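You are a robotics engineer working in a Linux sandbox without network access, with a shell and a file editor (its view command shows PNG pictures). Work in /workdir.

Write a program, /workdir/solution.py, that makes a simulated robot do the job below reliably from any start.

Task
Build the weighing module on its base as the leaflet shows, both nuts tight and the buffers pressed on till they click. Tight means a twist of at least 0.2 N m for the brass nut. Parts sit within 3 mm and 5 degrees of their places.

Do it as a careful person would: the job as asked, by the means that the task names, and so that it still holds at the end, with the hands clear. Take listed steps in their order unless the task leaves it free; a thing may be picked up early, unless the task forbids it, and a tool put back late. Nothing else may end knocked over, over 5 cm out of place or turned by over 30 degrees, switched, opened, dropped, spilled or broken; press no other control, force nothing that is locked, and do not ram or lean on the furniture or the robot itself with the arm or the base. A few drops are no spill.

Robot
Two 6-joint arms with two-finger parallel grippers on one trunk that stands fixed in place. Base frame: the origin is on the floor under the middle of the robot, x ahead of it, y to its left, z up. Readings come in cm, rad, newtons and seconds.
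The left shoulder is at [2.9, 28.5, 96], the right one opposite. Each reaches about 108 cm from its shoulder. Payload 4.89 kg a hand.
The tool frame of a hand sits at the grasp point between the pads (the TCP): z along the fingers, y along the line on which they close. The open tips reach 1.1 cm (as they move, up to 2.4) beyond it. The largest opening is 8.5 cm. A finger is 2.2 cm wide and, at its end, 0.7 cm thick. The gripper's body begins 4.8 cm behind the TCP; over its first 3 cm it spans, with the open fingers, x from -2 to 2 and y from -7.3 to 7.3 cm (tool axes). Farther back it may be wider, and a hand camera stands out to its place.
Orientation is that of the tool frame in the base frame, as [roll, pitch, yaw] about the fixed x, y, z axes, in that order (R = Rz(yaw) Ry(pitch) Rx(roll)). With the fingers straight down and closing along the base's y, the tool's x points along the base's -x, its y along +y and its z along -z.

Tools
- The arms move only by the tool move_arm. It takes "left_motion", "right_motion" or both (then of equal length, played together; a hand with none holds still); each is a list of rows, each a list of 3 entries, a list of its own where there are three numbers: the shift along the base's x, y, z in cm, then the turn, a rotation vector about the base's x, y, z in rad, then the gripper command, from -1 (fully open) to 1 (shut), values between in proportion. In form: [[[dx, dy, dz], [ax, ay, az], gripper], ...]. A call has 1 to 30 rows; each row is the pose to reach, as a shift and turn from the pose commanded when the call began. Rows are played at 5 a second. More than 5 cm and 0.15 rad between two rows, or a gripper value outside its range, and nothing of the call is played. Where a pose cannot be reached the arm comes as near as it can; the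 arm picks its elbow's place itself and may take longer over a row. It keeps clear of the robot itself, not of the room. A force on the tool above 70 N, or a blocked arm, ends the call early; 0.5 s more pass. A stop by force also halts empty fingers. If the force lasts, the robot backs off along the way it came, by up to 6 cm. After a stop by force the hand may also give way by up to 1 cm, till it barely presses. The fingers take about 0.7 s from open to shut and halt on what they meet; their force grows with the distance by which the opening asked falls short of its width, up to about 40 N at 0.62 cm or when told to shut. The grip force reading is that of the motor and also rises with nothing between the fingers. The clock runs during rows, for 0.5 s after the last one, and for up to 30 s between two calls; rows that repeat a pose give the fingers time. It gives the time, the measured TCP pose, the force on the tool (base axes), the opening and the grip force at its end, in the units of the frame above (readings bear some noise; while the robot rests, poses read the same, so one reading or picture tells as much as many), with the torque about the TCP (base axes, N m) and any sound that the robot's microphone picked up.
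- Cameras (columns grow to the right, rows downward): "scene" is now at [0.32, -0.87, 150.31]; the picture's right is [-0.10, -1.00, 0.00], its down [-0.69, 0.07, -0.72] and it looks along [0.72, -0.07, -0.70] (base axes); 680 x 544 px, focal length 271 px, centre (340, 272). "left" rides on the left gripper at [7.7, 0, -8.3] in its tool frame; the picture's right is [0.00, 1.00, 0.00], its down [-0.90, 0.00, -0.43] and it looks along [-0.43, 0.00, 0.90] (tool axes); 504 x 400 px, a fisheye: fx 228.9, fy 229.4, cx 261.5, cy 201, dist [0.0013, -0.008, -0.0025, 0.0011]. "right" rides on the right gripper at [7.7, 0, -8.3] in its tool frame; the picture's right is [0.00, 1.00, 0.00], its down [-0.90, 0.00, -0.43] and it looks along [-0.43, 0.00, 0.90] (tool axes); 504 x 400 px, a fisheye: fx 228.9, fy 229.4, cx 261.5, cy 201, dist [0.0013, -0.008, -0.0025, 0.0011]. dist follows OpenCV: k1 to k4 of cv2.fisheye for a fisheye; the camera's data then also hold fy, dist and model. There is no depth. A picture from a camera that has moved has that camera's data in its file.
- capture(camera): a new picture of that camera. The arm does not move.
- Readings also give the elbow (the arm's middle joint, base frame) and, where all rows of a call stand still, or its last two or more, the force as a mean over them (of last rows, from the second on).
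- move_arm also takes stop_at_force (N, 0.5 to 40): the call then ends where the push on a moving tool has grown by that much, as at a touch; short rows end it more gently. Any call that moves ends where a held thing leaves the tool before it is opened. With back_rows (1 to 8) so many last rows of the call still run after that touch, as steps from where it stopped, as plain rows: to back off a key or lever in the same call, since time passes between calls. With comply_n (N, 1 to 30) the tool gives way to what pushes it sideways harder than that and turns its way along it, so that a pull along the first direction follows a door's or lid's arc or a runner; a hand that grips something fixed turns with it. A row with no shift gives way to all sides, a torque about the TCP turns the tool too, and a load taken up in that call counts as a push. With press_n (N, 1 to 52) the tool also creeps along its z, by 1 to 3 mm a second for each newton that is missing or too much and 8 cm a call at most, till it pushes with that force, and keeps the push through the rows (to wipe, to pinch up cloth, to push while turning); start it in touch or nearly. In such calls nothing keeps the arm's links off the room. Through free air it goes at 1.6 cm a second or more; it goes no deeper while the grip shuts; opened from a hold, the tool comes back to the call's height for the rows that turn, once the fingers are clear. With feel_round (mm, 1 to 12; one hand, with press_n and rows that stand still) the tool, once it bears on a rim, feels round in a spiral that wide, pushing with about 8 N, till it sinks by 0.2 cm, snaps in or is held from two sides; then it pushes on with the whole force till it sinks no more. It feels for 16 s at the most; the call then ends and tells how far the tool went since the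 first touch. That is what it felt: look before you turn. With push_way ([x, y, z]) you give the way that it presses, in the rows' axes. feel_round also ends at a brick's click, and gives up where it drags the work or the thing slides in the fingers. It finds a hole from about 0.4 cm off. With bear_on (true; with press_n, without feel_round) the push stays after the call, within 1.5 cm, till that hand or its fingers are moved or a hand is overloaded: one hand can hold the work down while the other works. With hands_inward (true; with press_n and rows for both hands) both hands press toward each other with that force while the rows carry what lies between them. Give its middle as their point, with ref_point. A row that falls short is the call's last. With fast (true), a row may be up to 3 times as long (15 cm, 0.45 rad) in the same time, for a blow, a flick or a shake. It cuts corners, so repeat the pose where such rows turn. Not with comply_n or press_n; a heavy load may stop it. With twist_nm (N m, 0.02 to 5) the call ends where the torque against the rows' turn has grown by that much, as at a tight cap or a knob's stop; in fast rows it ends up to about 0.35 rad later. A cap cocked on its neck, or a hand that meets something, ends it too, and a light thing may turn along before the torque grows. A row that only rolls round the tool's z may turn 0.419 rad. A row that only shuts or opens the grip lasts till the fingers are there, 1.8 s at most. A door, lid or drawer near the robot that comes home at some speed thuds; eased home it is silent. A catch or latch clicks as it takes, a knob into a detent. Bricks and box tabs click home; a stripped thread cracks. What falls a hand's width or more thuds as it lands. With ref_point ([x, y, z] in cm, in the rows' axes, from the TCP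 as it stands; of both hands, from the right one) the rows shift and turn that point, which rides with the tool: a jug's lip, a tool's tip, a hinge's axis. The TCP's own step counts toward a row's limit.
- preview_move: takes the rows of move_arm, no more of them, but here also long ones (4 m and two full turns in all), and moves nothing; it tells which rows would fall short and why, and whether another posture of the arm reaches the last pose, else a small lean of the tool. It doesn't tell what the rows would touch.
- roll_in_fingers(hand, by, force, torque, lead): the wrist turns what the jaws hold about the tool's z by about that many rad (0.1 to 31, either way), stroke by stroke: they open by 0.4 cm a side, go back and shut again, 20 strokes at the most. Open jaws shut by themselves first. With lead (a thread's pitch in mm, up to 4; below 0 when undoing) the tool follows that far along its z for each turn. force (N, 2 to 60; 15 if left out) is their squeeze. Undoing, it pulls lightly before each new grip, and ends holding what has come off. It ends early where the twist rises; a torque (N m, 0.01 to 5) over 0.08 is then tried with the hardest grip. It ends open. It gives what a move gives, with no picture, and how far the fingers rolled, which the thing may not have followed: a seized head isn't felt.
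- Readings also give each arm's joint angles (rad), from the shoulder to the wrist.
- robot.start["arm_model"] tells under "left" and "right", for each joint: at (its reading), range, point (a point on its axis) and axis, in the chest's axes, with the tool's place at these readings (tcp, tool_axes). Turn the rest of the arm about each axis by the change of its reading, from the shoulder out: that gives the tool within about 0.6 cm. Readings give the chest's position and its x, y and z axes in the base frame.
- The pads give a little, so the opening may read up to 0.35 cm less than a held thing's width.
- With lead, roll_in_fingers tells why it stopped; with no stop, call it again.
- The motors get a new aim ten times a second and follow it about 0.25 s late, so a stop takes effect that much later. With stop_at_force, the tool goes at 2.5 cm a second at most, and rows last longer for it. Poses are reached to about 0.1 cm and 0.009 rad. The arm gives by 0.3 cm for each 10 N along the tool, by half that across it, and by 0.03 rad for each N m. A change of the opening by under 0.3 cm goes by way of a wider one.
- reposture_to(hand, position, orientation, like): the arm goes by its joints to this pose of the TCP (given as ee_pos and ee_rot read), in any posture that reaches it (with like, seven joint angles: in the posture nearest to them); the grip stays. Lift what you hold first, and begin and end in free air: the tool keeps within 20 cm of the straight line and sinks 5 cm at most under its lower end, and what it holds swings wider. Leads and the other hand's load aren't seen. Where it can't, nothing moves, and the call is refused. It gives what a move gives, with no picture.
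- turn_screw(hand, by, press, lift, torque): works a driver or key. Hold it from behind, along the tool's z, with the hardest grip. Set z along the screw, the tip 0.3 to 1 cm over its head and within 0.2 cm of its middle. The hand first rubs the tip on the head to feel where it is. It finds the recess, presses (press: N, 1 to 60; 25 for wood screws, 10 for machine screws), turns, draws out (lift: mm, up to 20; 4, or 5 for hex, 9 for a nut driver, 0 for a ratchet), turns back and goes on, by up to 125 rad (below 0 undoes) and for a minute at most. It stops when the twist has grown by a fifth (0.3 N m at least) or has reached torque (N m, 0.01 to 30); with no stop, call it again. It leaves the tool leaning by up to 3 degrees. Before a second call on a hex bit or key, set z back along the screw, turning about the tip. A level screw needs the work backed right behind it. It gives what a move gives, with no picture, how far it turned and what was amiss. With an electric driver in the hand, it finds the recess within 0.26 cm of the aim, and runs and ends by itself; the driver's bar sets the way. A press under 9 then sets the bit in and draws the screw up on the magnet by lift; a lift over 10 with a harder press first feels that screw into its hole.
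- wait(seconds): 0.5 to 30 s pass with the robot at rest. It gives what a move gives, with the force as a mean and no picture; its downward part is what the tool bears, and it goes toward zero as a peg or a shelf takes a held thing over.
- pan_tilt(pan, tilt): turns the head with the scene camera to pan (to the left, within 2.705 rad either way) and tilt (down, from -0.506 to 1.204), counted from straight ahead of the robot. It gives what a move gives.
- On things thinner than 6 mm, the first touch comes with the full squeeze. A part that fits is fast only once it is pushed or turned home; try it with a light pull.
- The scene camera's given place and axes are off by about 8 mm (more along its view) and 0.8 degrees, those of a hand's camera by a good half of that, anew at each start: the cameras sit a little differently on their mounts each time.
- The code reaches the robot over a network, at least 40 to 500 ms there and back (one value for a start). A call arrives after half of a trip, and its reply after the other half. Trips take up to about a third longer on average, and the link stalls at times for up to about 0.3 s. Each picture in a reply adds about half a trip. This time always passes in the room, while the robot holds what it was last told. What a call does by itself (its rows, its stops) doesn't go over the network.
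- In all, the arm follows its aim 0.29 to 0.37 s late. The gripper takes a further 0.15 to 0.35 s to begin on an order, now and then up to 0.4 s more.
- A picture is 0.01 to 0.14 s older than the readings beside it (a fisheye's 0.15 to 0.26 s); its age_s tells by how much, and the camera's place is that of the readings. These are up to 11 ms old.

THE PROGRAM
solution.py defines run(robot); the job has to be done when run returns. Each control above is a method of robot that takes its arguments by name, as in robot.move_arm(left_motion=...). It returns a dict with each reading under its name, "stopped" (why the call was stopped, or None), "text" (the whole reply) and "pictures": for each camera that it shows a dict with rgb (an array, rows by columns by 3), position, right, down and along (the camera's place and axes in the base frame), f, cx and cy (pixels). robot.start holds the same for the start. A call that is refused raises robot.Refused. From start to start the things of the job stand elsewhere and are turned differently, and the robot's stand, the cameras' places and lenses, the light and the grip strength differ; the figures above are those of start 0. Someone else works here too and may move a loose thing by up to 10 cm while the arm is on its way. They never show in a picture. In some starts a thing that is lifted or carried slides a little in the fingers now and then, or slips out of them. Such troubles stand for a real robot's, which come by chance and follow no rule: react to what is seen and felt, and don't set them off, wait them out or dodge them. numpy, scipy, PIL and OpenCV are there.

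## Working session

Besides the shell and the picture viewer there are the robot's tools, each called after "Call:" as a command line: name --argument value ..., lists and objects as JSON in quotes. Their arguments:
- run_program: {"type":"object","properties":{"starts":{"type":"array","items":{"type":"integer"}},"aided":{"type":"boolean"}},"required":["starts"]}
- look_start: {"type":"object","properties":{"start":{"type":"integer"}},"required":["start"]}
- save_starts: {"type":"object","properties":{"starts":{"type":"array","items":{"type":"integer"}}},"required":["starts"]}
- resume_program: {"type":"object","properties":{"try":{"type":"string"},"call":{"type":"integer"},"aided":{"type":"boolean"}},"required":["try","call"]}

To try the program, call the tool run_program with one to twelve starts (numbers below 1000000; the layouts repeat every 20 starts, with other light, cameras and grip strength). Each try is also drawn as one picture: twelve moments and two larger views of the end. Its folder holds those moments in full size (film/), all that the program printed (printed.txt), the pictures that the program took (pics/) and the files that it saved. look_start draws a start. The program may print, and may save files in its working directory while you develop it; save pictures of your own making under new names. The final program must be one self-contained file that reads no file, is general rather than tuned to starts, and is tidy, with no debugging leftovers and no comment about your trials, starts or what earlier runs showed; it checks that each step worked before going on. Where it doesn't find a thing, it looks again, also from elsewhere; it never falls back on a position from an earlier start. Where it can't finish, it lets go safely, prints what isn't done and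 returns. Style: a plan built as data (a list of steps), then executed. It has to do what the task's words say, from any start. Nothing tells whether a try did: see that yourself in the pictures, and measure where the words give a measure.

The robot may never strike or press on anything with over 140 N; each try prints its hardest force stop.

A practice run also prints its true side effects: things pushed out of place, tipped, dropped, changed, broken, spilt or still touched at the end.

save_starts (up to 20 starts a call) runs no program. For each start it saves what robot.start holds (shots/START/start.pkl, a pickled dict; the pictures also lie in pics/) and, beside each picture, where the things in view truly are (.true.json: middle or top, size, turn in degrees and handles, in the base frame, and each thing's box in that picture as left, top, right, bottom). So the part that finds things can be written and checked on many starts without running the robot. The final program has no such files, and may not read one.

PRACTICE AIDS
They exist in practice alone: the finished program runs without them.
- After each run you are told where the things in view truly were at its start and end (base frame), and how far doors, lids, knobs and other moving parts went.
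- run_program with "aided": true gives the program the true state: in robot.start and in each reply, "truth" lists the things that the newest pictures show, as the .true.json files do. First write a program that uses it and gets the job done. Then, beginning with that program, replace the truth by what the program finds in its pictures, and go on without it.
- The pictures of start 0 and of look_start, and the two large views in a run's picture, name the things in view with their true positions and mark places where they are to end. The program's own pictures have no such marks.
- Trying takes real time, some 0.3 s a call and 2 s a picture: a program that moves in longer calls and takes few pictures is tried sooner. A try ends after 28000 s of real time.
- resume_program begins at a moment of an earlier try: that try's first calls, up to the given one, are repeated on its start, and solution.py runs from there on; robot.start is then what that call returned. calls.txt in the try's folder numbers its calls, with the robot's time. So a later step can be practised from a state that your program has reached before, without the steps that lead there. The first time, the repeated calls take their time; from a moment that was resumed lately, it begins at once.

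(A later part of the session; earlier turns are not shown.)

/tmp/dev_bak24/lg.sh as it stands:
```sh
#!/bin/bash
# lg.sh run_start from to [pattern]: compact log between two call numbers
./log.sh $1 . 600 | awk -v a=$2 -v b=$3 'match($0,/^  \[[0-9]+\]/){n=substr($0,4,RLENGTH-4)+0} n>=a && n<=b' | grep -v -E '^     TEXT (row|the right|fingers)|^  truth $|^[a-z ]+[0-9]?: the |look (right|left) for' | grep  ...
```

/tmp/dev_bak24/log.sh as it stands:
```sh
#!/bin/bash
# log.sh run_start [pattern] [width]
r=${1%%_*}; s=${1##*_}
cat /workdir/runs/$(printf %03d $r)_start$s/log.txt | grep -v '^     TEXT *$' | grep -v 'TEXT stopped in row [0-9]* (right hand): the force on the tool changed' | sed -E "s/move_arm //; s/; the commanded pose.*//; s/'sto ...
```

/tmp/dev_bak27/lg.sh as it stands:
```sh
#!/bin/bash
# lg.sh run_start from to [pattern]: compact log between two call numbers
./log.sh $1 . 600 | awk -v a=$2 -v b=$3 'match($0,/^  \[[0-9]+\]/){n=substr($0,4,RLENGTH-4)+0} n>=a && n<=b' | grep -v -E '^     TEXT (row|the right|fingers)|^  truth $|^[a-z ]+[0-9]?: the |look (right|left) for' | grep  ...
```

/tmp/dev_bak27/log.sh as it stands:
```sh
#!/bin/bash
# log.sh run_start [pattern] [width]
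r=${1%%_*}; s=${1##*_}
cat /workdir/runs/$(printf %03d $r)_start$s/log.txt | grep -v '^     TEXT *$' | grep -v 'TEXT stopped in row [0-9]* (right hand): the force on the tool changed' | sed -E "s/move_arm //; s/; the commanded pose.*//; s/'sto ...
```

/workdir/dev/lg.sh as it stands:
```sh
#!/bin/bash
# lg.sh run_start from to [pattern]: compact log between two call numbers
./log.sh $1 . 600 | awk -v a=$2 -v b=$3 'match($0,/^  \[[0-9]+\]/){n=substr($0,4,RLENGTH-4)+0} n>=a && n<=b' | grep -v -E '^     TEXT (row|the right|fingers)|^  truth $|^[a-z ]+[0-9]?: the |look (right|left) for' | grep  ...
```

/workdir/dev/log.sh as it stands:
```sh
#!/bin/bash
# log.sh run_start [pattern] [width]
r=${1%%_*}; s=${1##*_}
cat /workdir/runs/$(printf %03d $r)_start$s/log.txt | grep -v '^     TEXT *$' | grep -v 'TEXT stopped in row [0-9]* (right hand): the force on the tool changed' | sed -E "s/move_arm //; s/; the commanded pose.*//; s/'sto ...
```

```bash
cd /workdir/dev; ./lg.sh 27_58 60 200 . 190 | head -190
```

```text
  [60] t162 r [84.91,-4.82,78.18] r[-3.141,0.295,3.138] F=[-0.27,0.11,0.11] M=[0.0,0.01,-0.03] w=5.58  
  [61] t164 r [84.56,-4.91,79.6] r[-3.141,0.295,3.138] F=[-0.09,0.01,0.05] M=[-0.02,-0.01,0.01] w=5.58  
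  [62] t167 r [82.97,-4.91,84.94] r[-3.141,0.295,3.138] F=[-0.09,-0.19,-0.04] M=[0.02,0.05,0.0] w=5.58  
  [64] t171 r [85.3,-1.87,85.97] r[-3.14,0.003,-1.646] F=[-0.21,0.13,0.26] M=[0.0,-0.02,0.04] w=5.58  
  inspect lower spacer err (-0.07,-0.04,0.04) yaw -0.1 tilt 0.0 score 0.96 in base frame (-6.17,-0.04,1.40) yaw -0.1 tilt 0.0 world (85.13,-4.81,75.41) yaw -90.3 tilt 0.0
== load cell (checkpoint 65)
  choose right direct load cell (80.94,10.05,74.01) yaw -131.3 tilt 0.0 cost 2.38 lean 0.20 w 3.0 open 4.8
  [66] t176 r [82.93,12.1,81.71] r[-3.142,0.202,-2.29] F=[0.23,0.21,-0.17] M=[0.0,0.03,-0.01] w=5.58  
  [67] t178 r [82.94,12.1,81.73] r[-3.142,0.202,-2.29] F=[-0.07,-0.05,0.07] M=[0.0,-0.01,-0.02] w=4.82  
  sight False (80.94,10.05,74.01) yaw -131.3 tilt 0.0
  choose right direct load cell (79.30,8.26,74.01) yaw -131.1 tilt 0.0 cost 1.78 lean 0.05 w 3.0 open 4.8
  [69] t182 r [81.83,11.1,81.67] r[-3.141,0.052,-2.29] F=[-0.14,-0.02,0.14] M=[0.02,-0.02,0.01] w=4.82  
  sight True (79.33,8.26,74.01) yaw -131.2 tilt 0.0
  [71] t184 r [81.84,11.1,81.68] r[-3.141,0.052,-2.29] F=[-0.22,0.3,0.07] M=[0.03,0.0,-0.01] w=4.82  
  [72] t189 r {saf: 8} [81.9,11.34,76.74] r[-3.141,0.052,-2.29] F=[-0.02,0.28,0.02] M=[0.0,-0.02,0.01] w=4.82  
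  sight True (79.36,8.25,74.01) yaw -131.2 tilt 0.0
  [74] t191 r [81.9,11.33,76.74] r[-3.141,0.052,-2.29] F=[0.09,-0.38,0.15] M=[-0.07,0.07,0.03] w=2.98  
  [75] t193 r {saf: 12} [82.02,11.37,78.71] r[-3.141,0.054,-2.29] F=[-0.08,-0.07,-1.94] M=[0.07,-0.07,-0.01] w=2.98  
  pick True 2.98
== line_up load cell (checkpoint 75)
  [76] t197 r [85.15,-4.99,84.34] r[3.14,0.047,-1.579] F=[0.29,-0.4,-2.08] M=[0.06,0.02,0.02] w=2.98  
  hold moved [ 0.035  0.04  -0.063] [0.001 0.    0.001] agree 0.85 0.69 centre [85.09 -8.96 84.21]
  [78] t199 r [85.12,-4.92,82.95] r[3.14,0.05,-1.571] F=[0.0,-0.13,-1.92] M=[0.07,0.0,0.01] w=2.98  
  hold moved [ 0.002  0.002 -0.015] [ 0.    -0.002 -0.001] agree 0.85 0.69 centre [85.11 -8.95 82.86]
  [80] t201 r [85.16,-4.92,82.69] r[3.138,0.05,-1.571] F=[-0.03,-0.01,-2.01] M=[0.11,0.0,-0.02] w=2.98  
  [81] t205 r {saf: 6} [85.27,-4.92,80.86] r[3.138,0.044,-1.579] F=[0.0,-0.9,-2.1] M=[0.08,0.0,0.0] w=2.98 row 14: FORCE
  lower gap 1.80
  [82] t212 r {FEEL10 3} [85.23,-4.93,80.74] r[-3.132,0.046,-1.564] F=[-0.21,-1.49,5.57] M=[-0.09,0.01,-0.03] w=2.98 row 2: SANK
  [83] t217 r {FEEL10 3} [85.25,-4.92,80.74] r[-3.138,0.04,-1.578] F=[-0.88,0.38,5.77] M=[-0.06,0.03,0.04] w=2.98 row 2: SANK
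  [84] t223 r {FEEL10 4} [85.23,-4.93,80.74] r[-3.129,0.043,-1.565] F=[-1.26,-1.06,5.47] M=[-0.04,-0.04,0.01] w=2.98 row 2: SANK
  [85] t231 r {FEEL10 5} [85.19,-4.95,80.73] r[-3.115,0.05,-1.558] F=[-0.01,0.12,5.72] M=[-0.12,0.01,-0.03] w=2.98 row 2: SANK
  [86] t233 r [85.26,-4.91,82.88] r[-3.115,0.058,-1.559] F=[0.27,-0.16,-2.46] M=[0.11,-0.03,-0.01] w=2.98  
!! Trouble in slip at call 86: the load cell did not go onto its pins
== load cell (checkpoint 86)
  [87] t236 r [73.02,-7.96,79.08] r[3.138,0.049,-1.569] F=[0.16,0.11,-2.23] M=[0.09,0.02,-0.01] w=2.98  
  hold moved [-0.11   0.015  0.533] [ 0.001 -0.154  0.004] agree 0.91 0.69 centre [ 72.98 -12.21  78.43]
  [89] t239 r [73.03,-7.7,78.56] r[3.142,-0.106,-1.569] F=[0.05,-0.05,-2.26] M=[0.11,-0.01,0.01] w=2.98  
  [90] t242 r {saf: 4} [73.03,-7.66,76.66] r[3.142,-0.106,-1.571] F=[-0.9,0.4,-2.0] M=[0.1,0.02,-0.01] w=2.98 row 12: FORCE
  [91] t244 r [73.15,-7.67,76.65] r[3.141,-0.107,-1.56] F=[0.07,-0.05,-0.56] M=[0.01,-0.01,0.0] w=4.14  
  [92] t246 r [73.06,-7.48,78.16] r[3.141,-0.107,-1.562] F=[0.0,-0.08,-0.04] M=[0.01,-0.04,-0.02] w=4.14  
  [93] t248 r [72.97,-7.03,81.69] r[3.141,-0.107,-1.56] F=[0.07,-0.17,0.22] M=[0.0,0.01,0.03] w=4.14  
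  sight True (73.03,-11.94,74.01) yaw -90.1 tilt 0.0
  put down; astray []
  choose right direct load cell (73.03,-11.94,74.01) yaw -90.1 tilt 0.0 cost 1.22 lean 0.00 w 3.0 open 4.8
  [95] t252 r [73.02,-7.78,81.65] r[3.138,-0.002,-1.574] F=[-0.48,-0.11,0.26] M=[-0.01,-0.04,-0.01] w=4.14  
  [96] t253 r [73.02,-7.77,81.66] r[3.138,-0.002,-1.574] F=[-0.15,-0.13,-0.03] M=[0.0,-0.02,0.01] w=4.75  
  sight True (73.04,-11.97,74.01) yaw -90.1 tilt 0.0
  [98] t256 r [73.11,-7.89,81.57] r[3.138,-0.002,-1.574] F=[0.02,0.07,-0.18] M=[-0.02,0.02,-0.01] w=4.75  
  [99] t260 r {saf: 8} [73.08,-7.88,76.62] r[-3.14,0.003,-1.574] F=[0.2,-0.07,0.26] M=[-0.01,0.01,-0.02] w=4.75  
  sight True (73.04,-11.96,74.01) yaw -90.1 tilt 0.0
  [101] t263 r [73.09,-7.88,76.62] r[3.142,0.003,-1.574] F=[0.15,-0.22,0.07] M=[-0.03,0.01,-0.03] w=2.98  
  [102] t265 r {saf: 12} [73.06,-7.88,78.62] r[-3.14,0.005,-1.574] F=[-0.43,-0.09,-2.01] M=[0.1,0.02,0.0] w=2.98  
  pick True 2.98
== line_up load cell (checkpoint 102)
  [103] t268 r [85.23,-4.87,84.07] r[-3.14,0.003,-1.574] F=[0.65,0.22,0.57] M=[-0.01,0.04,-0.01] w=0.0 row 9: the held thing left the tool
!! Trouble in travel at call 103: the hand was stopped on its way: row 9: the held thing left the tool
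== load cell (checkpoint 103)
  [104] t270 r [85.21,-4.85,90.1] r[-3.14,0.003,-1.574] F=[-0.3,-0.18,0.16] M=[-0.04,0.0,-0.01] w=0.0  
  [105] t272 r [85.21,-4.84,90.09] r[-3.14,0.003,-1.574] F=[0.05,0.14,0.11] M=[0.0,-0.03,-0.02] w=8.5  
  [106] t276 r [86.6,-8.61,91.27] r[3.14,0.002,-2.906] F=[0.28,-0.12,-0.2] M=[-0.01,-0.01,0.05] w=8.5  
  [108] t280 r [83.83,-5.95,91.11] r[-3.14,0.298,1.979] F=[0.1,-0.11,0.28] M=[0.0,0.01,-0.01] w=8.5  
  [110] t285 r [79.83,-10.28,90.51] r[-3.14,0.449,-2.902] F=[0.02,0.25,-0.15] M=[0.02,-0.02,0.0] w=8.5  
  [112] t289 r [85.5,-12.27,91.04] r[3.14,0.297,-1.506] F=[-0.11,0.16,0.08] M=[-0.02,0.04,0.0] w=8.5  
  [114] t294 r [85.33,-8.92,91.5] r[-3.14,0.1,-0.199] F=[-0.45,0.0,0.07] M=[-0.01,0.01,-0.01] w=8.5  
  study load cell [85.2 -9. ] True centre [81.07 -9.32 77.97] (81.10,-9.32,75.42) yaw -94.5 tilt 0.7 up [-0.    0.01  1.  ] s1.21 fallen TRUTH 
  choose left MOVE load cell (81.10,-9.32,75.42) yaw -94.5 tilt 0.7 cost 2.86 lean 0.01 w 3.0 open 4.8
  [116] t321 r [58.83,-38.37,99.94] r[3.122,-0.009,-2.538] F=[0.6,0.0,0.5] M=[0.02,0.0,0.0] w=8.5  
  [117] t324 r [51.95,-46.03,100.1] r[3.142,0.002,-3.141] F=[-0.37,-0.49,0.06] M=[0.03,-0.03,0.0] w=8.5  
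  [118] t331 l [80.77,-9.63,83.81] r[3.131,0.002,1.492] F=[0.1,0.22,-0.55] M=[0.05,0.01,0.01] w=8.55  
  [119] t332 l [80.78,-9.64,83.83] r[3.131,0.002,1.492] F=[-0.03,-0.24,0.1] M=[0.0,-0.01,0.0] w=4.83  
  sight True (81.11,-9.39,75.42) yaw -94.5 tilt 0.7
  [121] t334 l [81.11,-9.26,83.54] r[3.131,0.002,1.492] F=[-0.05,-0.02,0.07] M=[0.01,0.0,0.0] w=4.83  
  [122] t339 l {saf: 8} [81.33,-9.17,78.42] r[3.131,0.002,1.492] F=[-0.11,-0.05,-0.05] M=[-0.01,0.0,-0.02] w=4.83  
  sight True (81.14,-9.40,75.42) yaw -94.2 tilt 0.7
  [124] t341 l {saf: 8} [81.24,-9.27,78.56] r[3.131,-0.004,1.498] F=[-0.07,0.09,0.04] M=[0.01,0.0,0.0] w=4.83  
  [125] t343 l [81.23,-9.27,78.57] r[3.131,-0.004,1.498] F=[-0.27,0.13,0.18] M=[-0.05,0.01,-0.01] w=2.96  
  [126] t345 l {saf: 12} [81.18,-9.32,81.54] r[3.131,-0.004,1.498] F=[-0.17,0.12,-2.22] M=[0.01,0.02,-0.03] w=2.96  
  pick True 2.96
  [127] t348 l [73.02,-11.83,79.75] r[3.14,-0.004,1.571] F=[-0.3,0.15,-2.26] M=[0.03,0.01,0.02] w=2.96  
  hold moved [ 0.035 -0.008 -0.024] [-0.    -0.     0.006] agree 0.85 0.43 centre [ 73.04 -11.95  79.19]
  [129] t350 l [73.03,-11.92,79.16] r[3.141,0.005,1.58] F=[-0.05,0.03,-2.06] M=[0.02,-0.01,0.0] w=2.96  
  [130] t353 l {saf: 4} [73.08,-11.87,77.22] r[3.14,0.0,1.579] F=[-0.2,0.0,-1.4] M=[-0.05,0.02,0.01] w=2.96 row 12: FORCE
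  [131] t355 l [73.07,-11.95,77.21] r[3.138,-0.002,1.579] F=[-0.2,0.02,-0.35] M=[-0.01,0.01,-0.03] w=4.24  
  [132] t357 l [73.09,-11.86,78.66] r[3.138,0.0,1.579] F=[-0.3,0.14,0.2] M=[0.01,0.05,-0.01] w=4.24  
  [133] t359 l [73.0,-11.88,82.2] r[3.138,0.0,1.579] F=[0.03,0.15,0.15] M=[0.02,0.02,0.01] w=4.24  
  sight True (73.08,-12.01,74.01) yaw -89.9 tilt 0.0
  put down; astray []
  choose right direct load cell (73.08,-12.01,74.01) yaw -89.9 tilt 0.0 cost 1.22 lean 0.00 w 3.0 open 4.8
  [135] t368 l [51.9,46.04,99.96] r[3.142,0.004,3.136] F=[-0.25,0.01,0.12] M=[0.01,0.04,-0.02] w=4.24  
  [136] t373 r [73.15,-7.98,81.7] r[3.14,0.004,-1.569] F=[0.2,0.05,-0.47] M=[-0.04,0.03,0.01] w=8.5  
  [137] t375 r [73.16,-7.98,81.71] r[3.14,0.004,-1.569] F=[-0.02,0.05,-0.24] M=[-0.02,-0.01,0.0] w=4.82  
  sight True (73.06,-11.91,74.01) yaw -89.8 tilt 0.0
  [139] t378 r [73.08,-7.79,81.73] r[3.14,0.004,-1.569] F=[0.13,0.12,0.2] M=[-0.03,0.03,0.02] w=4.82  
  [140] t382 r {saf: 8} [73.05,-7.8,76.58] r[3.14,-0.005,-1.569] F=[0.1,0.16,0.39] M=[-0.01,0.0,-0.01] w=4.82  
  sight True (73.06,-11.91,74.01) yaw -89.8 tilt 0.0
  [142] t385 r [73.05,-7.8,76.58] r[3.14,-0.005,-1.569] F=[0.22,0.25,0.01] M=[-0.02,-0.02,0.01] w=2.98  
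  [143] t387 r {saf: 12} [73.03,-7.8,78.6] r[3.14,-0.002,-1.569] F=[0.22,-0.07,-1.89] M=[0.08,0.02,0.0] w=2.98  
  pick True 2.98
== line_up load cell (checkpoint 143)
  [144] t390 r [84.91,-4.88,84.06] r[-3.138,-0.002,-1.569] F=[0.18,0.03,-1.97] M=[0.08,0.01,0.02] w=2.98  
  hold moved [ 0.054  0.034 -0.032] [ 0.001 -0.006  0.   ] agree 0.85 0.69 centre [84.9  -9.03 84.08]
  [146] t392 r [85.32,-4.79,82.81] r[-3.14,-0.005,-1.578] F=[0.29,0.04,-2.21] M=[0.08,0.02,-0.03] w=2.98  
  hold moved [-0.002  0.    -0.011] [ 0.001 -0.004 -0.001] agree 0.86 0.69 centre [85.25 -8.97 82.87]
  [148] t394 r [85.22,-4.79,82.55] r[-3.14,-0.005,-1.578] F=[0.11,0.13,-2.4] M=[0.1,0.03,0.01] w=2.98  
  [149] t398 r {saf: 6} [85.28,-4.79,80.69] r[3.133,-0.01,-1.578] F=[0.1,-0.5,-2.4] M=[0.04,0.01,-0.01] w=2.98 row 15: FORCE
  lower gap 1.79
  [150] t406 r {FEEL10 3} [85.18,-4.77,80.62] r[-3.131,-0.012,-1.576] F=[-0.43,-0.49,5.55] M=[-0.06,0.01,-0.02] w=2.98 row 2: SANK
  [151] t412 r {FEEL10 3} [85.19,-4.76,80.61] r[-3.136,-0.017,-1.59] F=[-0.48,-0.44,5.61] M=[-0.02,0.01,0.02] w=2.98 row 2: SANK
  [152] t419 r {FEEL10 4} [85.17,-4.76,80.61] r[-3.126,-0.016,-1.59] F=[0.0,-0.55,5.75] M=[-0.08,-0.04,0.03] w=2.98 row 2: SANK
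  [153] t425 r {FEEL10 5} [85.23,-4.75,80.61] r[-3.137,-0.019,-1.6] F=[-0.82,-1.01,5.78] M=[0.01,-0.01,0.02] w=2.98 row 2: SANK
  [154] t428 r [85.26,-4.7,82.83] r[-3.136,-0.016,-1.6] F=[0.19,0.2,-2.19] M=[0.08,-0.01,-0.03] w=2.98  
!! Trouble in slip at call 154: the load cell did not go onto its pins
== load cell (checkpoint 154)
  [155] t431 r [72.96,-7.75,78.97] r[-3.14,-0.011,-1.571] F=[-0.04,-0.05,-2.19] M=[0.1,0.03,-0.01] w=2.98  
  hold moved [-0.131  0.017  0.572] [ 0.    -0.167  0.005] agree 0.93 0.70 centre [ 72.87 -12.18  78.44]
  [157] t433 r [73.01,-7.45,78.59] r[3.138,-0.178,-1.569] F=[0.25,-0.49,-1.98] M=[0.08,0.04,-0.02] w=2.98  
  [158] t437 r {saf: 4} [73.07,-7.5,76.51] r[3.138,-0.178,-1.569] F=[-0.5,0.5,-1.9] M=[0.09,0.01,-0.02] w=2.98 row 12: FORCE
  [159] t439 r [73.07,-7.5,76.51] r[3.138,-0.178,-1.569] F=[-0.12,-0.22,-0.38] M=[-0.04,-0.05,0.01] w=4.16  
  [160] t441 r [73.13,-7.34,78.01] r[3.138,-0.178,-1.569] F=[0.31,-0.27,-0.1] M=[0.01,0.0,-0.01] w=4.16  
  [161] t443 r [73.05,-6.73,81.46] r[3.138,-0.178,-1.569] F=[-0.51,-0.03,0.0] M=[0.0,-0.01,0.0] w=4.16  
  sight True (73.04,-11.98,74.01) yaw -90.2 tilt 0.0
  put down; astray []
  choose right direct load cell (73.04,-11.98,74.01) yaw -90.2 tilt 0.0 cost 1.22 lean 0.00 w 3.0 open 4.8
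  [163] t446 r [73.03,-7.83,81.59] r[-3.14,0.002,-1.569] F=[-0.06,0.56,-0.22] M=[0.0,0.0,-0.02] w=4.16  
  [164] t448 r [73.03,-7.83,81.59] r[-3.14,0.0,-1.569] F=[0.04,0.18,-0.39] M=[0.03,0.0,-0.03] w=4.74  
  sight True (73.02,-11.99,74.01) yaw -90.2 tilt 0.0
  [166] t451 r [73.02,-7.94,81.69] r[-3.14,0.0,-1.569] F=[-0.06,0.0,0.21] M=[0.01,-0.03,-0.02] w=4.74  
  [167] t455 r {saf: 8} [73.02,-7.82,76.66] r[-3.14,0.002,-1.578] F=[-0.09,0.04,0.17] M=[-0.04,-0.03,-0.01] w=4.74  
  sight True (73.02,-11.99,74.01) yaw -90.2 tilt 0.0
  [169] t458 r [73.02,-7.82,76.67] r[-3.14,0.0,-1.578] F=[-0.01,0.31,0.19] M=[-0.05,0.03,0.01] w=3.02  
  [170] t460 r {saf: 12} [73.1,-7.79,78.67] r[-3.14,0.003,-1.578] F=[-0.12,-0.07,-1.99] M=[0.08,0.0,0.02] w=3.02  
  pick True 3.02
== line_up load cell (checkpoint 170)
  [171] t463 r [85.08,-4.82,84.15] r[3.136,-0.002,-1.578] F=[-0.05,0.35,-1.66] M=[0.12,0.03,-0.02] w=3.02  
  hold moved [ 0.039  0.031 -0.066] [ 0.002 -0.002  0.001] agree 0.84 0.69 centre [85.05 -9.   84.12]
  [173] t465 r [85.31,-4.82,82.93] r[3.136,-0.002,-1.578] F=[-0.18,0.01,-1.73] M=[0.07,0.01,-0.01] w=3.02  
  hold moved [ 0.     0.001 -0.017] [ 0.001 -0.003 -0.001] agree 0.85 0.69 centre [85.26 -9.02 82.91]
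  [175] t467 r [85.22,-4.8,82.53] r[3.136,-0.007,-1.569] F=[0.03,-0.22,-2.18] M=[0.08,0.02,0.03] w=3.02  
  [176] t471 r {saf: 6} [85.19,-4.71,80.82] r[-3.138,-0.005,-1.569] F=[-1.5,-1.2,-2.0] M=[0.07,0.02,0.0] w=3.02 row 14: FORCE
  lower gap 1.86
  [177] t479 r {FEEL10 3} [85.15,-4.74,80.63] r[-3.128,-0.009,-1.569] F=[0.45,-0.7,5.58] M=[-0.06,-0.01,0.02] w=3.02 row 2: SANK
  [178] t484 r {FEEL10 3} [85.16,-4.73,80.63] r[-3.133,-0.012,-1.58] F=[-0.25,-0.56,5.64] M=[-0.03,-0.03,0.01] w=3.02 row 2: SANK
  [179] t491 r {FEEL10 4} [85.27,-4.73,80.63] r[-3.142,-0.017,-1.588] F=[-1.22,-1.03,5.83] M=[-0.02,-0.02,0.0] w=3.02 row 2: SANK
  [180] t498 r {FEEL10 5} [85.2,-4.72,80.61] r[-3.131,-0.012,-1.583] F=[-0.24,-0.69,5.79] M=[-0.04,-0.01,-0.05] w=3.02 row 2: SANK
  [181] t500 r [85.18,-4.73,82.8] r[-3.131,-0.007,-1.581] F=[0.4,0.13,-2.09] M=[0.06,0.01,-0.01] w=3.02  
!! Trouble in slip at call 181: the load cell did not go onto its pins
== load cell (checkpoint 181)
  [182] t504 r [73.03,-7.82,79.01] r[3.139,-0.006,-1.574] F=[0.23,0.06,-2.43] M=[0.12,-0.03,-0.01] w=3.02  
  hold moved [-0.125  0.02   0.544] [ 0.001 -0.169  0.004] agree 0.92 0.70 centre [ 72.95 -12.31  78.43]
  [184] t506 r [73.03,-7.44,78.54] r[3.137,-0.176,-1.566] F=[0.0,-0.63,-2.1] M=[0.1,-0.03,-0.02] w=3.02  
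  [185] t509 r {saf: 4} [73.15,-7.4,76.5] r[3.14,-0.174,-1.567] F=[1.0,-1.6,0.2] M=[0.13,-0.04,-0.02] w=3.02  
  [186] t511 r [73.14,-7.41,76.4] r[3.14,-0.174,-1.567] F=[0.05,-0.2,0.09] M=[-0.01,-0.02,-0.03] w=4.18  
  [187] t513 r [73.07,-7.15,77.9] r[3.14,-0.174,-1.567] F=[-0.12,-0.16,0.34] M=[0.01,0.01,0.02] w=4.18  
  [188] t515 r [73.07,-6.59,81.29] r[3.14,-0.174,-1.567] F=[0.06,-0.1,0.15] M=[-0.02,-0.01,-0.01] w=4.18  
  sight True (73.10,-11.93,74.01) yaw -90.1 tilt 0.0
  put down; astray []
  choose right direct load cell (73.10,-11.93,74.01) yaw -90.1 tilt 0.0 cost 1.22 lean 0.00 w 3.0 open 4.8
  [190] t519 r [73.12,-7.83,81.67] r[3.142,0.0,-1.567] F=[-0.12,0.18,-0.2] M=[0.02,-0.01,0.01] w=4.18  
  [191] t520 r [73.12,-7.83,81.68] r[3.142,0.0,-1.566] F=[-0.09,0.08,-0.27] M=[0.02,-0.02,-0.04] w=4.75  
  sight True (73.08,-11.92,74.01) yaw -90.1 tilt 0.0
  [193] t523 r [73.05,-7.84,81.61] r[3.142,0.0,-1.566] F=[0.07,0.05,-0.25] M=[0.0,0.01,0.06] w=4.75  
  [194] t527 r {saf: 8} [73.21,-7.78,76.65] r[-3.141,0.0,-1.574] F=[0.04,-0.1,-0.29] M=[-0.03,-0.01,0.01] w=4.75  
  sight True (73.11,-11.91,74.01) yaw -90.1 tilt 0.0
  [196] t530 r [73.2,-7.78,76.65] r[-3.141,0.0,-1.576] F=[-0.3,0.07,-0.09] M=[-0.04,0.0,-0.01] w=3.01  
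  [197] t532 r {saf: 12} [73.12,-7.77,78.66] r[3.142,0.003,-1.576] F=[-0.11,0.03,-1.73] M=[0.05,-0.02,0.03] w=3.01  
  pick True 3.01
== line_up load cell (checkpoint 197)
  [198] t535 r [85.09,-4.89,84.28] r[3.14,-0.003,-1.574] F=[0.01,0.1,-1.84] M=[0.08,-0.04,0.0] w=3.01  
  hold moved [ 0.063  0.041 -0.077] [0.002 0.001 0.004] agree 0.84 0.69 centre [85.05 -9.07 84.26]
  [200] t537 r [85.28,-4.63,82.93] r[3.14,-0.003,-1.574] F=[0.25,0.35,-2.18] M=[0.11,0.0,-0.06] w=3.01  
```

```bash
cd /workdir/dev; ./lg.sh 27_58 200 222 . 190 | head -40; cat p2_parts.py
```

```text
  [200] t537 r [85.28,-4.63,82.93] r[3.14,-0.003,-1.574] F=[0.25,0.35,-2.18] M=[0.11,0.0,-0.06] w=3.01  
  hold moved [-0.003  0.001 -0.018] [ 0.001 -0.001 -0.001] agree 0.85 0.69 centre [85.2  -8.8  82.94]
  [202] t539 r [85.26,-4.73,82.55] r[3.14,-0.003,-1.574] F=[0.29,-0.15,-2.16] M=[0.07,0.0,-0.01] w=3.01  
  [203] t543 r {saf: 6} [85.28,-4.79,80.75] r[3.138,0.0,-1.574] F=[0.4,-0.2,-1.9] M=[0.11,0.0,-0.05] w=3.01 row 15: FORCE
  lower gap 1.79
  [204] t551 r {FEEL10 3} [85.17,-4.74,80.35] r[3.141,-0.005,-1.562] F=[-0.25,1.36,5.35] M=[-0.05,-0.02,0.0] w=3.01 row 2: SANK
  [205] t556 r {FEEL10 3} [85.2,-4.74,78.96] r[-3.133,-0.016,-1.573] F=[-1.15,0.44,4.19] M=[0.03,0.04,0.0] w=3.01 row 2: SANK
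  [206] t557 r {saf: 6} [85.21,-4.75,79.04] r[-3.14,-0.009,-1.572] F=[0.12,0.02,-0.65] M=[-0.06,-0.01,0.03] w=3.01  
  [207] t559 r {saf: 3} [85.25,-4.74,78.99] r[-3.14,-0.011,-1.572] F=[0.2,-0.2,-2.3] M=[0.04,-0.02,0.01] w=3.01 row 4: FORCE
  fitted,off home [0.032 0.036 0.034] [-0.011 -0.004  0.   ]
  [208] t561 r [85.26,-4.73,78.96] r[-3.14,0.0,-1.574] F=[-0.25,-0.12,-0.39] M=[0.01,0.0,0.01] w=4.17  
  [209] t563 r [85.23,-4.63,80.56] r[-3.14,0.0,-1.574] F=[0.02,0.09,0.2] M=[0.02,0.01,-0.03] w=4.17  
  [210] t565 r [85.28,-4.65,85.09] r[-3.14,-0.002,-1.574] F=[-0.19,-0.11,0.38] M=[0.02,0.02,0.02] w=4.17  
  [212] t569 r [87.96,-8.85,89.0] r[3.14,0.0,-3.075] F=[0.28,0.01,-0.12] M=[0.03,-0.02,0.0] w=4.17  
  inspect load cell err (-0.07,0.06,0.08) yaw -0.1 tilt 0.8 score 0.87 in base frame (-2.07,0.06,2.40) yaw -0.1 tilt 0.0 world (85.23,-8.90,76.41) yaw -90.4 tilt 0.0
== lower nut (checkpoint 213)
  choose right direct brass nut (84.08,-27.07,74.01) yaw -0.0 tilt 0.0 cost 0.00 lean 0.00 w 2.65 open 4.5
  [214] t574 r [84.13,-26.98,81.77] r[-3.14,0.002,-3.136] F=[0.41,-0.23,-0.42] M=[0.01,0.0,0.02] w=4.17  
  [215] t575 r [84.13,-26.97,81.78] r[-3.14,0.002,-3.136] F=[0.12,0.03,-0.14] M=[0.01,0.03,0.0] w=4.5  
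  sight True (84.03,-27.08,74.01) yaw 0.0 tilt 0.0
  [217] t577 r [84.11,-27.09,81.68] r[-3.14,0.002,-3.136] F=[-0.09,0.03,-0.14] M=[0.01,0.0,0.01] w=4.5  
  [218] t582 r {saf: 8} [84.02,-27.16,76.68] r[3.135,0.001,3.138] F=[0.17,0.28,0.02] M=[0.03,-0.01,0.07] w=4.5  
  sight True (84.06,-27.09,74.01) yaw 0.0 tilt 0.0
  [220] t585 r [84.02,-27.16,76.68] r[3.135,0.001,3.138] F=[0.1,0.01,-0.05] M=[-0.01,0.0,-0.01] w=2.69  
  [221] t587 r {saf: 12} [84.01,-27.12,78.69] r[3.135,0.001,3.138] F=[-0.06,0.02,-0.4] M=[0.0,-0.03,-0.01] w=2.69  
  pick True 2.69
== line_up lower nut (checkpoint 221)
  [222] t593 r [85.19,-3.82,84.0] r[3.14,-0.002,-0.637] F=[-0.02,0.21,-0.26] M=[-0.02,0.04,0.0] w=2.69  
# ----------------------------------------------------------------------------
# The parts. Each has its foot at z = 0 and its length along x.
# ----------------------------------------------------------------------------

PIN, HOLE = 0.3, 0.34
PLATE = 1.4    # height of the base's top face
CORNERS = [(x, y) for x in (5.0, -5.0) for y in (4.5, -4.5)]


@dataclass(frozen=True)
class Grip:
    """A place to hold a standing part: the pads lie along `yaw`, `width` apart, their tips at height `z`."""
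    x: float
    y: float
    z: float
    yaw: float
    width: float
    cost: float = 0.0
    for_fitting: bool = True    # near enough to the holes to push the part home


def grips_all_round(z, width):
    return [Grip(0, 0, z, yaw, width) for yaw in np.arange(0, math.pi - 0.01, math.pi / 10)]


@dataclass(frozen=True)
class Look:
    """What to go by in a picture. Of a shiny part, only the face that is turned up shows in the part's colour."""
    edges: Shape
    outline: Shape
    up: tuple = (0, 0, 0)


@dataclass(eq=False)
class Kind:
    name: str
    colour: str
    looks: list
    period: float                # turn about z that changes nothing; 0 if round
    grips: list = ()
    waist: float = 0.5           # height of the middle of the faces that the grips take
    flat_grips: list = ()        # x, y and thickness of places to pinch foot and top
    holes: tuple = (0, 0, 0)     # midway between the holes that take the pins

    def __post_init__(self):
        self.shape = self.looks[0].edges
        self.surface = self.shape.surface(0.8)
        self.low, self.high = self.shape.bounds()
        self.middle = (self.low + self.high) / 2
        self.radius = norm(self.high[:2])

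    def look(self, pose):
        return max(self.looks, key=lambda look: pose[2, :3] @ look.up)


def slab(half_x, half_y, z0, z1, step=Shape.STEP):
    return Shape().prism(rectangle(half_x, half_y), z0, z1, step).box(-half_x, half_x, -half_y, half_y, z0, z1)


def base_kind():
    shape = slab(10.5, 6.5, 0.4, PLATE, 0.3)
    shape.round(-7.2, 0, PLATE, 5.5, PIN).round(-5.0, 0, PLATE, 3.9, PIN).round(3.2, 0, PLATE, 2.3, 0.65)
    return Kind("base", "slate", [Look(shape, slab(10.5, 6.5, 0.4, PLATE, 0.3))], 2 * math.pi)


def spacer_kind():
    shape = slab(2.2, 1.5, 0, 1.0).circle(-1.1, 0, 1.0, HOLE).circle(1.1, 0, 1.0, HOLE)
    grips = [Grip(0, 0, 0.18, 0, 3.0), Grip(0, 0, 0.18, math.pi / 2, 4.4, 0.3)]
    return Kind("spacer block", "blue", [Look(shape, shape)], math.pi, grips, flat_grips=[(0, 0.5, 1.0), (0, -0.5, 1.0)])


def cell_kind():
    def look(up, across):
        middle = np.array([0, 1.5 * up[1], 1.1 + 1.1 * up[2]])
        corners = [middle + (x, 0, 0) + side * np.array(across) for x, side in rectangle(6.7, 1)]
        edges = Shape().face(corners).box(-6.7, 6.7, -1.5, 1.5, 0, 2.2).round(3.0, 0, 2.2, 3.7, PIN).round(5.2, 0, 2.2, 5.1, PIN)
        if up[2]:
            edges.circle(-5.2, 0, middle[2], HOLE).circle(-3.0, 0, middle[2], HOLE).loop(rectangle(1.6, 1.2), 2.35)
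        skin = np.array(corners + [corners[0] - 0.01 * np.array(up)])
        return Look(edges, Shape().face(corners).box(*np.c_[skin.min(0), skin.max(0)].ravel()), up)

    looks = [look((0, 0, side), (0, 1.5, 0)) for side in (1, -1)] + [look((0, side, 0), (0, 0, 1.1)) for side in (1, -1)]
    grips = [Grip(x, 0, 0.3, 0, 3.0, abs(x) / 4, x < -3) for x in (0, -2, 2, -4.1, 4.1)]
    return Kind("load cell", "steel", looks, 2 * math.pi, grips, 1.1, [(0, 0, 2.35), (-2.9, 0, 2.2)], (-4.1, 0, 0))


def nut_kind():
    shape = Shape().round(0, 0, 0.55, 1.6, 1.325).round(0, 0, 0, 0.39, 0.6)
    shape.circle(0, 0, 0.55, 1.325).circle(0, 0, 1.6, 1.325).circle(0, 0, 1.6, 0.32).circle(0, 0, 0, 0.6).circle(0, 0, 0, 0.32)
    return Kind("brass nut", "brass", [Look(shape, shape)], 0, grips_all_round(0.35, 2.65), 1.075, [(0, 0, 1.6)])


def carrier_kind():
    half = [(-5.8, -5.4), (-4.2, -5.4), (-4.2, -1.5), (4.2, -1.5), (4.2, -5.4), (5.8, -5.4)]
    corners = half + [(-x, -y) for x, y in half]
    shape, outline = Shape(), Shape()
    for body in (shape, outline):
        body.prism(corners, 0, 1.0, 0.22).box(-5.8, 5.8, -1.5, 1.5, 0, 1.0)
        body.box(-5.8, -4.2, -5.4, 5.4, 0, 1.0).box(4.2, 5.8, -5.4, 5.4, 0, 1.0)
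    for x in (-2.2, 0, 2.2):
        shape.circle(x, 0, 1.0, HOLE)
    for x, y in CORNERS:
        shape.round(x, y, 1.0, 1.9, PIN)
    by_arms = [Grip(x, y * 0.65, 0.18, math.pi / 2, 1.6, 2.0, False) for x, y in CORNERS]
    flat_grips = [(x, 0, 1.0) for x in (-5, 0, 5)]
    return Kind("pan carrier", "red", [Look(shape, outline)], math.pi, [Grip(0, 0, 0.18, 0, 3.0)] + by_arms, flat_grips=flat_grips)


def buffer_kind():
    shape = Shape().round(0, 0, 0, 2.1, 0.89).round(0, 0, 2.1, 3.1, 0.54, 0.21)
    shape.circle(0, 0, 0, 0.89).circle(0, 0, 2.1, 0.89).circle(0, 0, 3.1, 0.21)
    return Kind("pan buffer", "black", [Look(shape, shape)], 0, grips_all_round(0.5, 1.78), 1.1, [(0, 0, 3.1)])


def pan_kind():
    shape = Shape().loop(rectangle(7, 6), 2.0, 0.3).loop(rectangle(6.7, 5.7), 2.0, 0.3).box(-7, 7, -6, 6, 0, 0.5)
    for side in (-1, 1):
        shape.box(*sorted((6.7 * side, 7 * side)), -6, 6, 0, 2.0).box(-7, 7, *sorted((5.7 * side, 6 * side)), 0, 2.0)
    for x, y in CORNERS:
        shape.circle(x, y, 0.5, 0.58)
    rim = Shape().loop(rectangle(7, 6), 2.0, 0.3).box(-7, 7, -6, 6, 1.99, 2.0)
    by_walls = [Grip(0, y, 0.72, 0, 0.3) for y in (-5.85, 5.85)] + [Grip(x, 0, 0.72, math.pi / 2, 0.3, 0.2) for x in (-6.85, 6.85)]
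    flat_grips = [(grip.x, grip.y, 2.0) for grip in by_walls]
    return Kind("weighing pan", "steel", [Look(shape, rim, (0, 0, 1))], math.pi, by_walls, 1.2, flat_grips)


BASE, SPACER, CELL, NUT = base_kind(), spacer_kind(), cell_kind(), nut_kind()
CARRIER, BUFFER, PAN = carrier_kind(), buffer_kind(), pan_kind()
LOOSE_KINDS = (PAN, CELL, CARRIER, SPACER, NUT, BUFFER)


@dataclass(eq=False)
class Part:
    kind: Kind
    pose: np.ndarray
    score: float = 1.0
    fallen: bool = False    # it does not simply stand on the bench

    @property
    def centre(self):
        return apply(self.pose, self.kind.middle)

    def covers(self, point):
        """Whether the part takes up that place, seen from above."""
        above, below = apply(inverse(self.pose), [(*point[:2], 999), (*point[:2], 0)])
        return bool(self.kind.shape.hides(above, below[None], 0.4)[0])

    def holds(self, points, depth):
        """Which of the points lie that deep inside the part."""
        return self.kind.shape.contains(apply(inverse(self.pose), points), -depth, self.kind is BASE)

    def is_near(self, points, margin):
        """Which of the points lie within `margin` of the part, or under it where it is level."""
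        size, centre = norm(self.kind.high - self.kind.middle) + margin, self.centre
        near = (np.abs(points[:, :2] - centre[:2]) < size).all(1) & (points[:, 2] < centre[2] + size)
        if near.any():
            near[near] = self.kind.shape.contains(apply(inverse(self.pose), points[near]), margin, tilt_of(self.pose) < 0.3)
        return near


def distance(a, b):
    return math.hypot(a[0] - b[0], a[1] - b[1])


# ----------------------------------------------------------------------------
# The gripper, in the tool frame
# ----------------------------------------------------------------------------

FULL_OPENING = 8.5


def tip_reach(opening):
    """How far the fingertips reach beyond the TCP; they swing on an arc."""
    return 0.95 * math.sqrt(5.7 ** 2 - (opening / 2 - 0.55) ** 2) - 3.01


def finger_shape(opening):
    tip, shape = tip_reach(opening), Shape()
    for side in (-1, 1):
        for half_x, y0, y1, z0, z1 in ((1.1, 0, 0.75, 3.75, 0), (0.8, 0.7, 1.5, 4, 0.8), (1.9, 0.2, 2.6, 7, 3.2)):
            span = sorted((side * (opening / 2 + y0), side * (opening / 2 + y1)))
            shape.box(-half_x, half_x, *span, tip - z0, tip - z1)
    return shape
```

```bash
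cd /workdir/dev; ./lg.sh 27_58 430 560 . 190 | head -150
```

```text
  [430] t1436 r [80.66,-9.0,84.67] r[-3.138,-0.003,-2.836] F=[0.06,-0.27,0.28] M=[-0.01,-0.02,0.0] w=3.0  
  [431] t1438 r [80.59,-9.0,87.02] r[-3.138,-0.003,-2.836] F=[-0.31,0.31,0.18] M=[-0.01,-0.04,-0.02] w=3.0  
  [433] t1442 r [81.79,-11.79,92.25] r[-3.138,-0.002,1.946] F=[-0.1,0.16,-0.28] M=[0.0,0.0,0.01] w=3.0  
  inspect buffer 4 err (0.02,-0.06,0.16) yaw -0.0 tilt 0.0 score 0.89 in base frame (-1.93,-4.52,6.60) yaw -0.4 tilt 0.0 world (80.64,-9.04,80.61) yaw -90.5 tilt 0.0
== pan (checkpoint 434)
  choose right direct weighing pan (92.23,-44.90,74.01) yaw 120.0 tilt 0.0 cost 0.12 lean 0.00 w 0.3 open 2.1
  [435] t1448 r [87.19,-47.77,82.04] r[3.138,-0.004,2.089] F=[0.73,-0.21,-0.47] M=[0.02,-0.01,0.02] w=3.0  
  [436] t1449 r [87.19,-47.77,82.05] r[3.138,-0.004,2.089] F=[-0.15,-0.1,-0.23] M=[0.0,0.05,-0.01] w=2.11  
  sight True (92.28,-44.86,74.01) yaw 119.9 tilt 0.0
  [438] t1452 r [87.2,-47.77,82.16] r[3.138,-0.004,2.089] F=[-0.01,0.06,0.0] M=[-0.03,-0.02,-0.02] w=2.11  
  [439] t1456 r {saf: 8} [87.22,-47.72,77.13] r[3.14,0.002,2.094] F=[0.42,0.08,0.15] M=[-0.01,-0.01,-0.03] w=2.11  
  sight True (92.28,-44.87,74.01) yaw 119.8 tilt 0.0
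  [441] t1459 r [87.22,-47.71,77.13] r[3.14,0.002,2.096] F=[0.11,0.03,0.0] M=[-0.06,0.02,0.0] w=0.28  
  [442] t1461 r {saf: 12} [87.24,-47.82,79.06] r[-3.138,0.0,2.096] F=[0.09,-0.21,-2.01] M=[-0.07,0.12,0.0] w=0.33  
  pick True 0.33
== line_up pan (checkpoint 442)
  [443] t1467 r [90.9,-14.79,89.48] r[3.14,-0.019,-1.576] F=[-3.24,-14.33,6.58] M=[-0.08,0.03,0.01] w=0.01 row 28: the held thing left the tool
!! Trouble in travel at call 443: the hand was stopped on its way: row 28: the held thing left the tool
== pan (checkpoint 443)
  [444] t1470 r [89.86,-14.99,95.48] r[3.141,-0.014,-1.581] F=[-0.06,-0.15,0.22] M=[-0.03,-0.01,0.0] w=0.01  
  [445] t1472 r [89.86,-14.98,95.48] r[3.141,-0.014,-1.581] F=[0.01,-0.03,-0.03] M=[0.0,0.0,0.03] w=8.51  
  [446] t1476 r [85.23,-14.77,96.2] r[-3.141,0.0,-2.974] F=[-0.04,0.17,-0.2] M=[-0.02,-0.02,-0.01] w=8.51  
  [448] t1480 r [83.04,-9.16,95.41] r[-3.14,0.306,1.914] F=[-0.25,-0.13,-0.42] M=[0.01,0.01,-0.06] w=8.51  
  [450] t1485 r [76.24,-16.27,94.33] r[3.138,0.45,-2.974] F=[-0.25,0.11,0.05] M=[0.01,0.05,0.01] w=8.51  
  [452] t1489 r [85.06,-20.78,95.31] r[-3.138,0.3,-1.568] F=[0.04,-0.01,0.06] M=[-0.02,0.02,-0.01] w=8.51  
  [454] t1494 r [86.89,-15.23,96.12] r[3.14,0.1,-0.27] F=[-0.23,-0.2,0.19] M=[-0.01,0.01,0.02] w=8.51  
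!! Trouble in track_base at call 455: the base is not where it was
== pan (checkpoint 455)
  [456] t1501 r [55.42,-43.14,99.99] r[3.133,-0.009,-2.876] F=[-0.3,-0.5,-0.4] M=[0.0,0.02,0.0] w=8.51  
  [457] t1503 r [52.2,-46.03,100.01] r[3.139,-0.001,3.14] F=[-0.04,-0.19,-0.09] M=[0.01,0.02,-0.01] w=8.51  
  [458] t1509 l [80.17,-0.06,98.71] r[-3.14,-0.002,-3.137] F=[0.33,-0.22,-0.13] M=[0.0,0.01,-0.03] w=4.13  
  [460] t1512 l [80.27,19.24,98.66] r[-3.14,-0.002,-3.137] F=[0.16,0.46,0.01] M=[-0.02,-0.01,0.02] w=4.13  
  [462] t1517 l [51.98,46.25,100.15] r[3.138,0.004,3.138] F=[-0.35,0.13,0.05] M=[-0.03,-0.04,0.02] w=4.13  
  [463] t1522 r [80.02,-12.6,98.49] r[3.139,-0.001,3.14] F=[0.43,0.28,-0.15] M=[-0.01,0.0,0.0] w=8.51  
  [465] t1525 r [80.2,-31.61,98.69] r[-3.138,-0.002,3.14] F=[-0.07,-0.34,0.13] M=[-0.01,0.0,0.02] w=8.51  
  [467] t1529 r [80.21,-50.89,98.6] r[-3.138,-0.002,3.14] F=[0.06,-0.09,0.14] M=[0.02,-0.02,0.02] w=8.51  
  [469] t1534 r [85.32,-14.82,96.38] r[3.136,0.002,-2.969] F=[0.44,0.0,-0.04] M=[-0.01,-0.02,-0.01] w=8.51  
  [471] t1539 r [82.91,-9.17,95.23] r[-3.138,0.304,1.913] F=[-0.04,0.22,-0.02] M=[-0.02,-0.01,0.0] w=8.51  
  [473] t1543 r [76.41,-16.29,94.24] r[-3.142,0.448,-2.974] F=[0.07,-0.23,0.23] M=[0.02,0.03,-0.03] w=8.51  
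  [475] t1548 r [84.98,-20.63,95.34] r[3.138,0.3,-1.569] F=[-0.24,-0.1,0.12] M=[-0.02,-0.01,0.02] w=8.51  
  [477] t1552 r [86.83,-15.33,96.05] r[3.141,0.098,-0.268] F=[-0.18,-0.16,0.03] M=[-0.02,-0.02,-0.01] w=8.51  
  [479] t1584 r [88.51,-11.79,96.28] r[-3.14,0.0,-2.939] F=[0.11,-0.03,-0.03] M=[0.02,-0.02,0.01] w=8.51  
  [481] t1589 r [86.14,-6.49,95.32] r[-3.135,0.302,1.946] F=[0.11,0.22,-0.09] M=[0.0,-0.02,-0.04] w=8.51  
  [483] t1593 r [81.92,-12.77,94.27] r[-3.142,0.449,-2.939] F=[-0.31,0.09,0.07] M=[0.04,-0.01,-0.01] w=8.51  
  [485] t1598 r [90.75,-16.88,95.33] r[3.14,0.302,-1.538] F=[-0.33,0.15,0.11] M=[0.03,-0.03,0.02] w=8.51  
  [487] t1602 r [86.79,-13.49,96.18] r[3.139,0.099,-0.244] F=[-0.2,-0.14,0.19] M=[-0.01,0.01,-0.02] w=8.51  
  study weighing pan [ 85.  -14.8] False TRUTH 
  SEARCH weighing pan
  [489] t1628 r [55.34,-43.04,100.07] r[3.138,-0.003,-2.873] F=[-0.6,-0.2,-0.2] M=[0.01,-0.03,-0.01] w=8.51  
  [490] t1630 r [52.04,-46.06,100.03] r[3.141,0.002,3.141] F=[-0.32,0.02,0.26] M=[-0.01,0.01,0.03] w=8.51  
  [491] t1636 l [80.15,-0.14,98.65] r[-3.14,0.0,3.138] F=[0.0,-0.06,-0.27] M=[0.02,-0.01,0.03] w=4.13  
  [493] t1639 l [80.24,19.09,98.53] r[-3.14,0.0,3.138] F=[-0.1,0.18,-0.01] M=[-0.03,-0.01,0.02] w=4.13  
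  [495] t1644 l [52.04,46.09,99.9] r[-3.14,0.0,-3.137] F=[-0.46,0.37,-0.12] M=[0.01,0.01,0.0] w=4.13  
  [496] t1649 r [80.23,-12.41,98.59] r[3.141,0.002,3.141] F=[0.29,-0.11,0.13] M=[-0.05,0.05,-0.05] w=8.51  
  [498] t1653 r [80.11,-31.85,98.73] r[3.141,0.002,3.141] F=[0.03,-0.3,0.29] M=[-0.02,0.01,0.0] w=8.51  
  [500] t1656 r [80.11,-50.84,98.47] r[3.141,0.002,3.141] F=[0.0,0.04,0.02] M=[0.01,0.02,-0.01] w=8.51  
  [502] t1690 r [92.74,-27.74,96.05] r[-3.141,-0.005,-3.107] F=[0.57,0.16,-0.14] M=[-0.01,0.02,0.01] w=8.51  
  [504] t1694 r [91.79,-22.6,95.48] r[-3.14,0.3,1.775] F=[0.14,0.23,-0.11] M=[0.04,-0.01,-0.02] w=8.51  
  [506] t1699 r [97.34,-25.62,94.19] r[-3.14,0.446,-3.112] F=[0.03,-0.08,-0.05] M=[0.01,0.01,0.03] w=8.51  
  [508] t1703 r [95.22,-32.36,95.4] r[3.142,0.304,-1.711] F=[-0.23,-0.36,0.04] M=[-0.02,-0.01,-0.01] w=8.51  
  [510] t1708 r [90.41,-28.78,96.11] r[-3.139,0.101,-0.408] F=[-0.02,0.0,-0.11] M=[0.01,0.03,0.02] w=8.51  
  [512] t1738 r [88.54,-11.8,96.29] r[3.14,-0.003,-2.941] F=[0.09,0.31,0.19] M=[0.01,0.06,0.01] w=8.51  
  [514] t1742 r [86.26,-6.37,95.36] r[-3.142,0.305,1.948] F=[0.13,0.06,-0.09] M=[0.0,0.0,-0.02] w=8.51  
  [516] t1747 r [81.98,-12.83,94.28] r[3.139,0.452,-2.942] F=[-0.35,0.45,-0.32] M=[-0.01,0.02,0.0] w=8.51  
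  [518] t1752 r [90.69,-16.92,95.35] r[3.142,0.295,-1.538] F=[-0.27,-0.16,0.28] M=[0.01,-0.02,-0.04] w=8.51  
  [520] t1756 r [86.5,-13.49,96.05] r[-3.141,0.096,-0.243] F=[-0.15,-0.22,0.13] M=[0.0,0.02,0.01] w=8.51  
  study weighing pan [106.2 -25.4] False TRUTH 
  [522] t1781 r [88.34,-11.18,96.27] r[-3.141,-0.002,-2.927] F=[0.03,0.03,0.02] M=[-0.02,0.01,0.02] w=8.51  
  [524] t1786 r [85.99,-5.88,95.29] r[3.141,0.307,1.953] F=[0.13,0.14,0.02] M=[-0.03,0.04,0.0] w=8.51  
  [526] t1790 r [82.56,-11.88,94.36] r[-3.138,0.447,-2.929] F=[0.05,0.04,-0.37] M=[0.0,0.0,-0.02] w=8.51  
  [528] t1795 r [91.45,-16.02,95.3] r[-3.141,0.3,-1.529] F=[-0.15,-0.14,0.36] M=[0.03,0.01,0.0] w=8.51  
  [530] t1799 r [86.38,-12.81,96.18] r[-3.138,0.099,-0.232] F=[-0.26,-0.1,-0.21] M=[-0.03,0.03,0.01] w=8.51  
  [532] t1829 r [88.18,-11.45,96.25] r[3.134,0.0,-2.935] F=[-0.03,0.28,0.02] M=[0.02,0.01,0.01] w=8.51  
  [534] t1834 r [86.07,-6.1,95.29] r[-3.14,0.3,1.946] F=[0.3,0.02,0.03] M=[0.01,-0.01,-0.03] w=8.51  
  [536] t1838 r [81.7,-12.48,94.26] r[-3.142,0.454,-2.939] F=[0.03,0.09,-0.29] M=[-0.02,0.01,0.0] w=8.51  
  [538] t1843 r [90.59,-16.66,95.37] r[3.14,0.297,-1.534] F=[-0.2,0.23,-0.04] M=[0.01,-0.01,0.01] w=8.51  
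  [540] t1847 r [86.59,-13.0,96.09] r[-3.14,0.101,-0.229] F=[-0.16,-0.12,-0.06] M=[0.0,-0.02,-0.03] w=8.51  
  study weighing pan [ 91.2 -10. ] False TRUTH 
  [542] t1871 r [55.27,-42.79,100.05] r[3.133,-0.006,-2.869] F=[-0.1,0.5,0.0] M=[-0.02,0.0,0.02] w=8.51  
  [543] t1873 r [51.98,-45.92,99.97] r[3.141,-0.002,-3.141] F=[-0.2,-0.15,0.08] M=[0.02,0.01,-0.02] w=8.51  
  [544] t1879 l [86.36,6.56,96.15] r[3.138,-0.002,2.869] F=[0.3,-0.11,-0.66] M=[-0.01,0.0,0.01] w=4.13  
  [545] t1880 l [86.36,6.57,96.17] r[3.138,0.0,2.869] F=[0.05,0.01,0.08] M=[0.02,0.01,0.01] w=8.47  
  [547] t1885 l [90.19,10.71,95.35] r[-3.142,0.304,1.466] F=[0.27,0.09,-0.11] M=[0.01,0.04,0.01] w=8.47  
  [549] t1889 l [85.0,5.85,94.32] r[3.138,0.449,2.861] F=[-0.38,-0.01,-0.08] M=[0.02,-0.02,-0.01] w=8.47  
  [551] t1894 l [83.95,1.63,95.42] r[-3.14,0.296,-2.016] F=[0.06,0.19,0.1] M=[0.02,0.04,0.02] w=8.47  
  [553] t1898 l [83.67,7.23,96.14] r[3.141,0.105,-0.716] F=[-0.46,0.01,-0.07] M=[0.0,0.02,0.01] w=8.47  
  [555] t1924 l [56.57,40.24,100.06] r[3.131,-0.005,-2.786] F=[0.8,0.4,-0.8] M=[0.01,-0.02,-0.01] w=8.47  
  [556] t1926 l [52.03,46.01,99.93] r[-3.142,-0.003,-3.138] F=[-0.3,0.3,-0.23] M=[0.0,0.0,0.02] w=8.47  
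  [557] t1932 r [87.59,-9.49,96.49] r[3.142,-0.002,-2.913] F=[0.45,0.3,-0.63] M=[-0.01,-0.02,-0.03] w=8.51  
  [559] t1936 r [85.03,-3.92,95.2] r[3.138,0.3,1.972] F=[0.24,0.0,-0.23] M=[-0.02,-0.02,-0.03] w=8.51  
```

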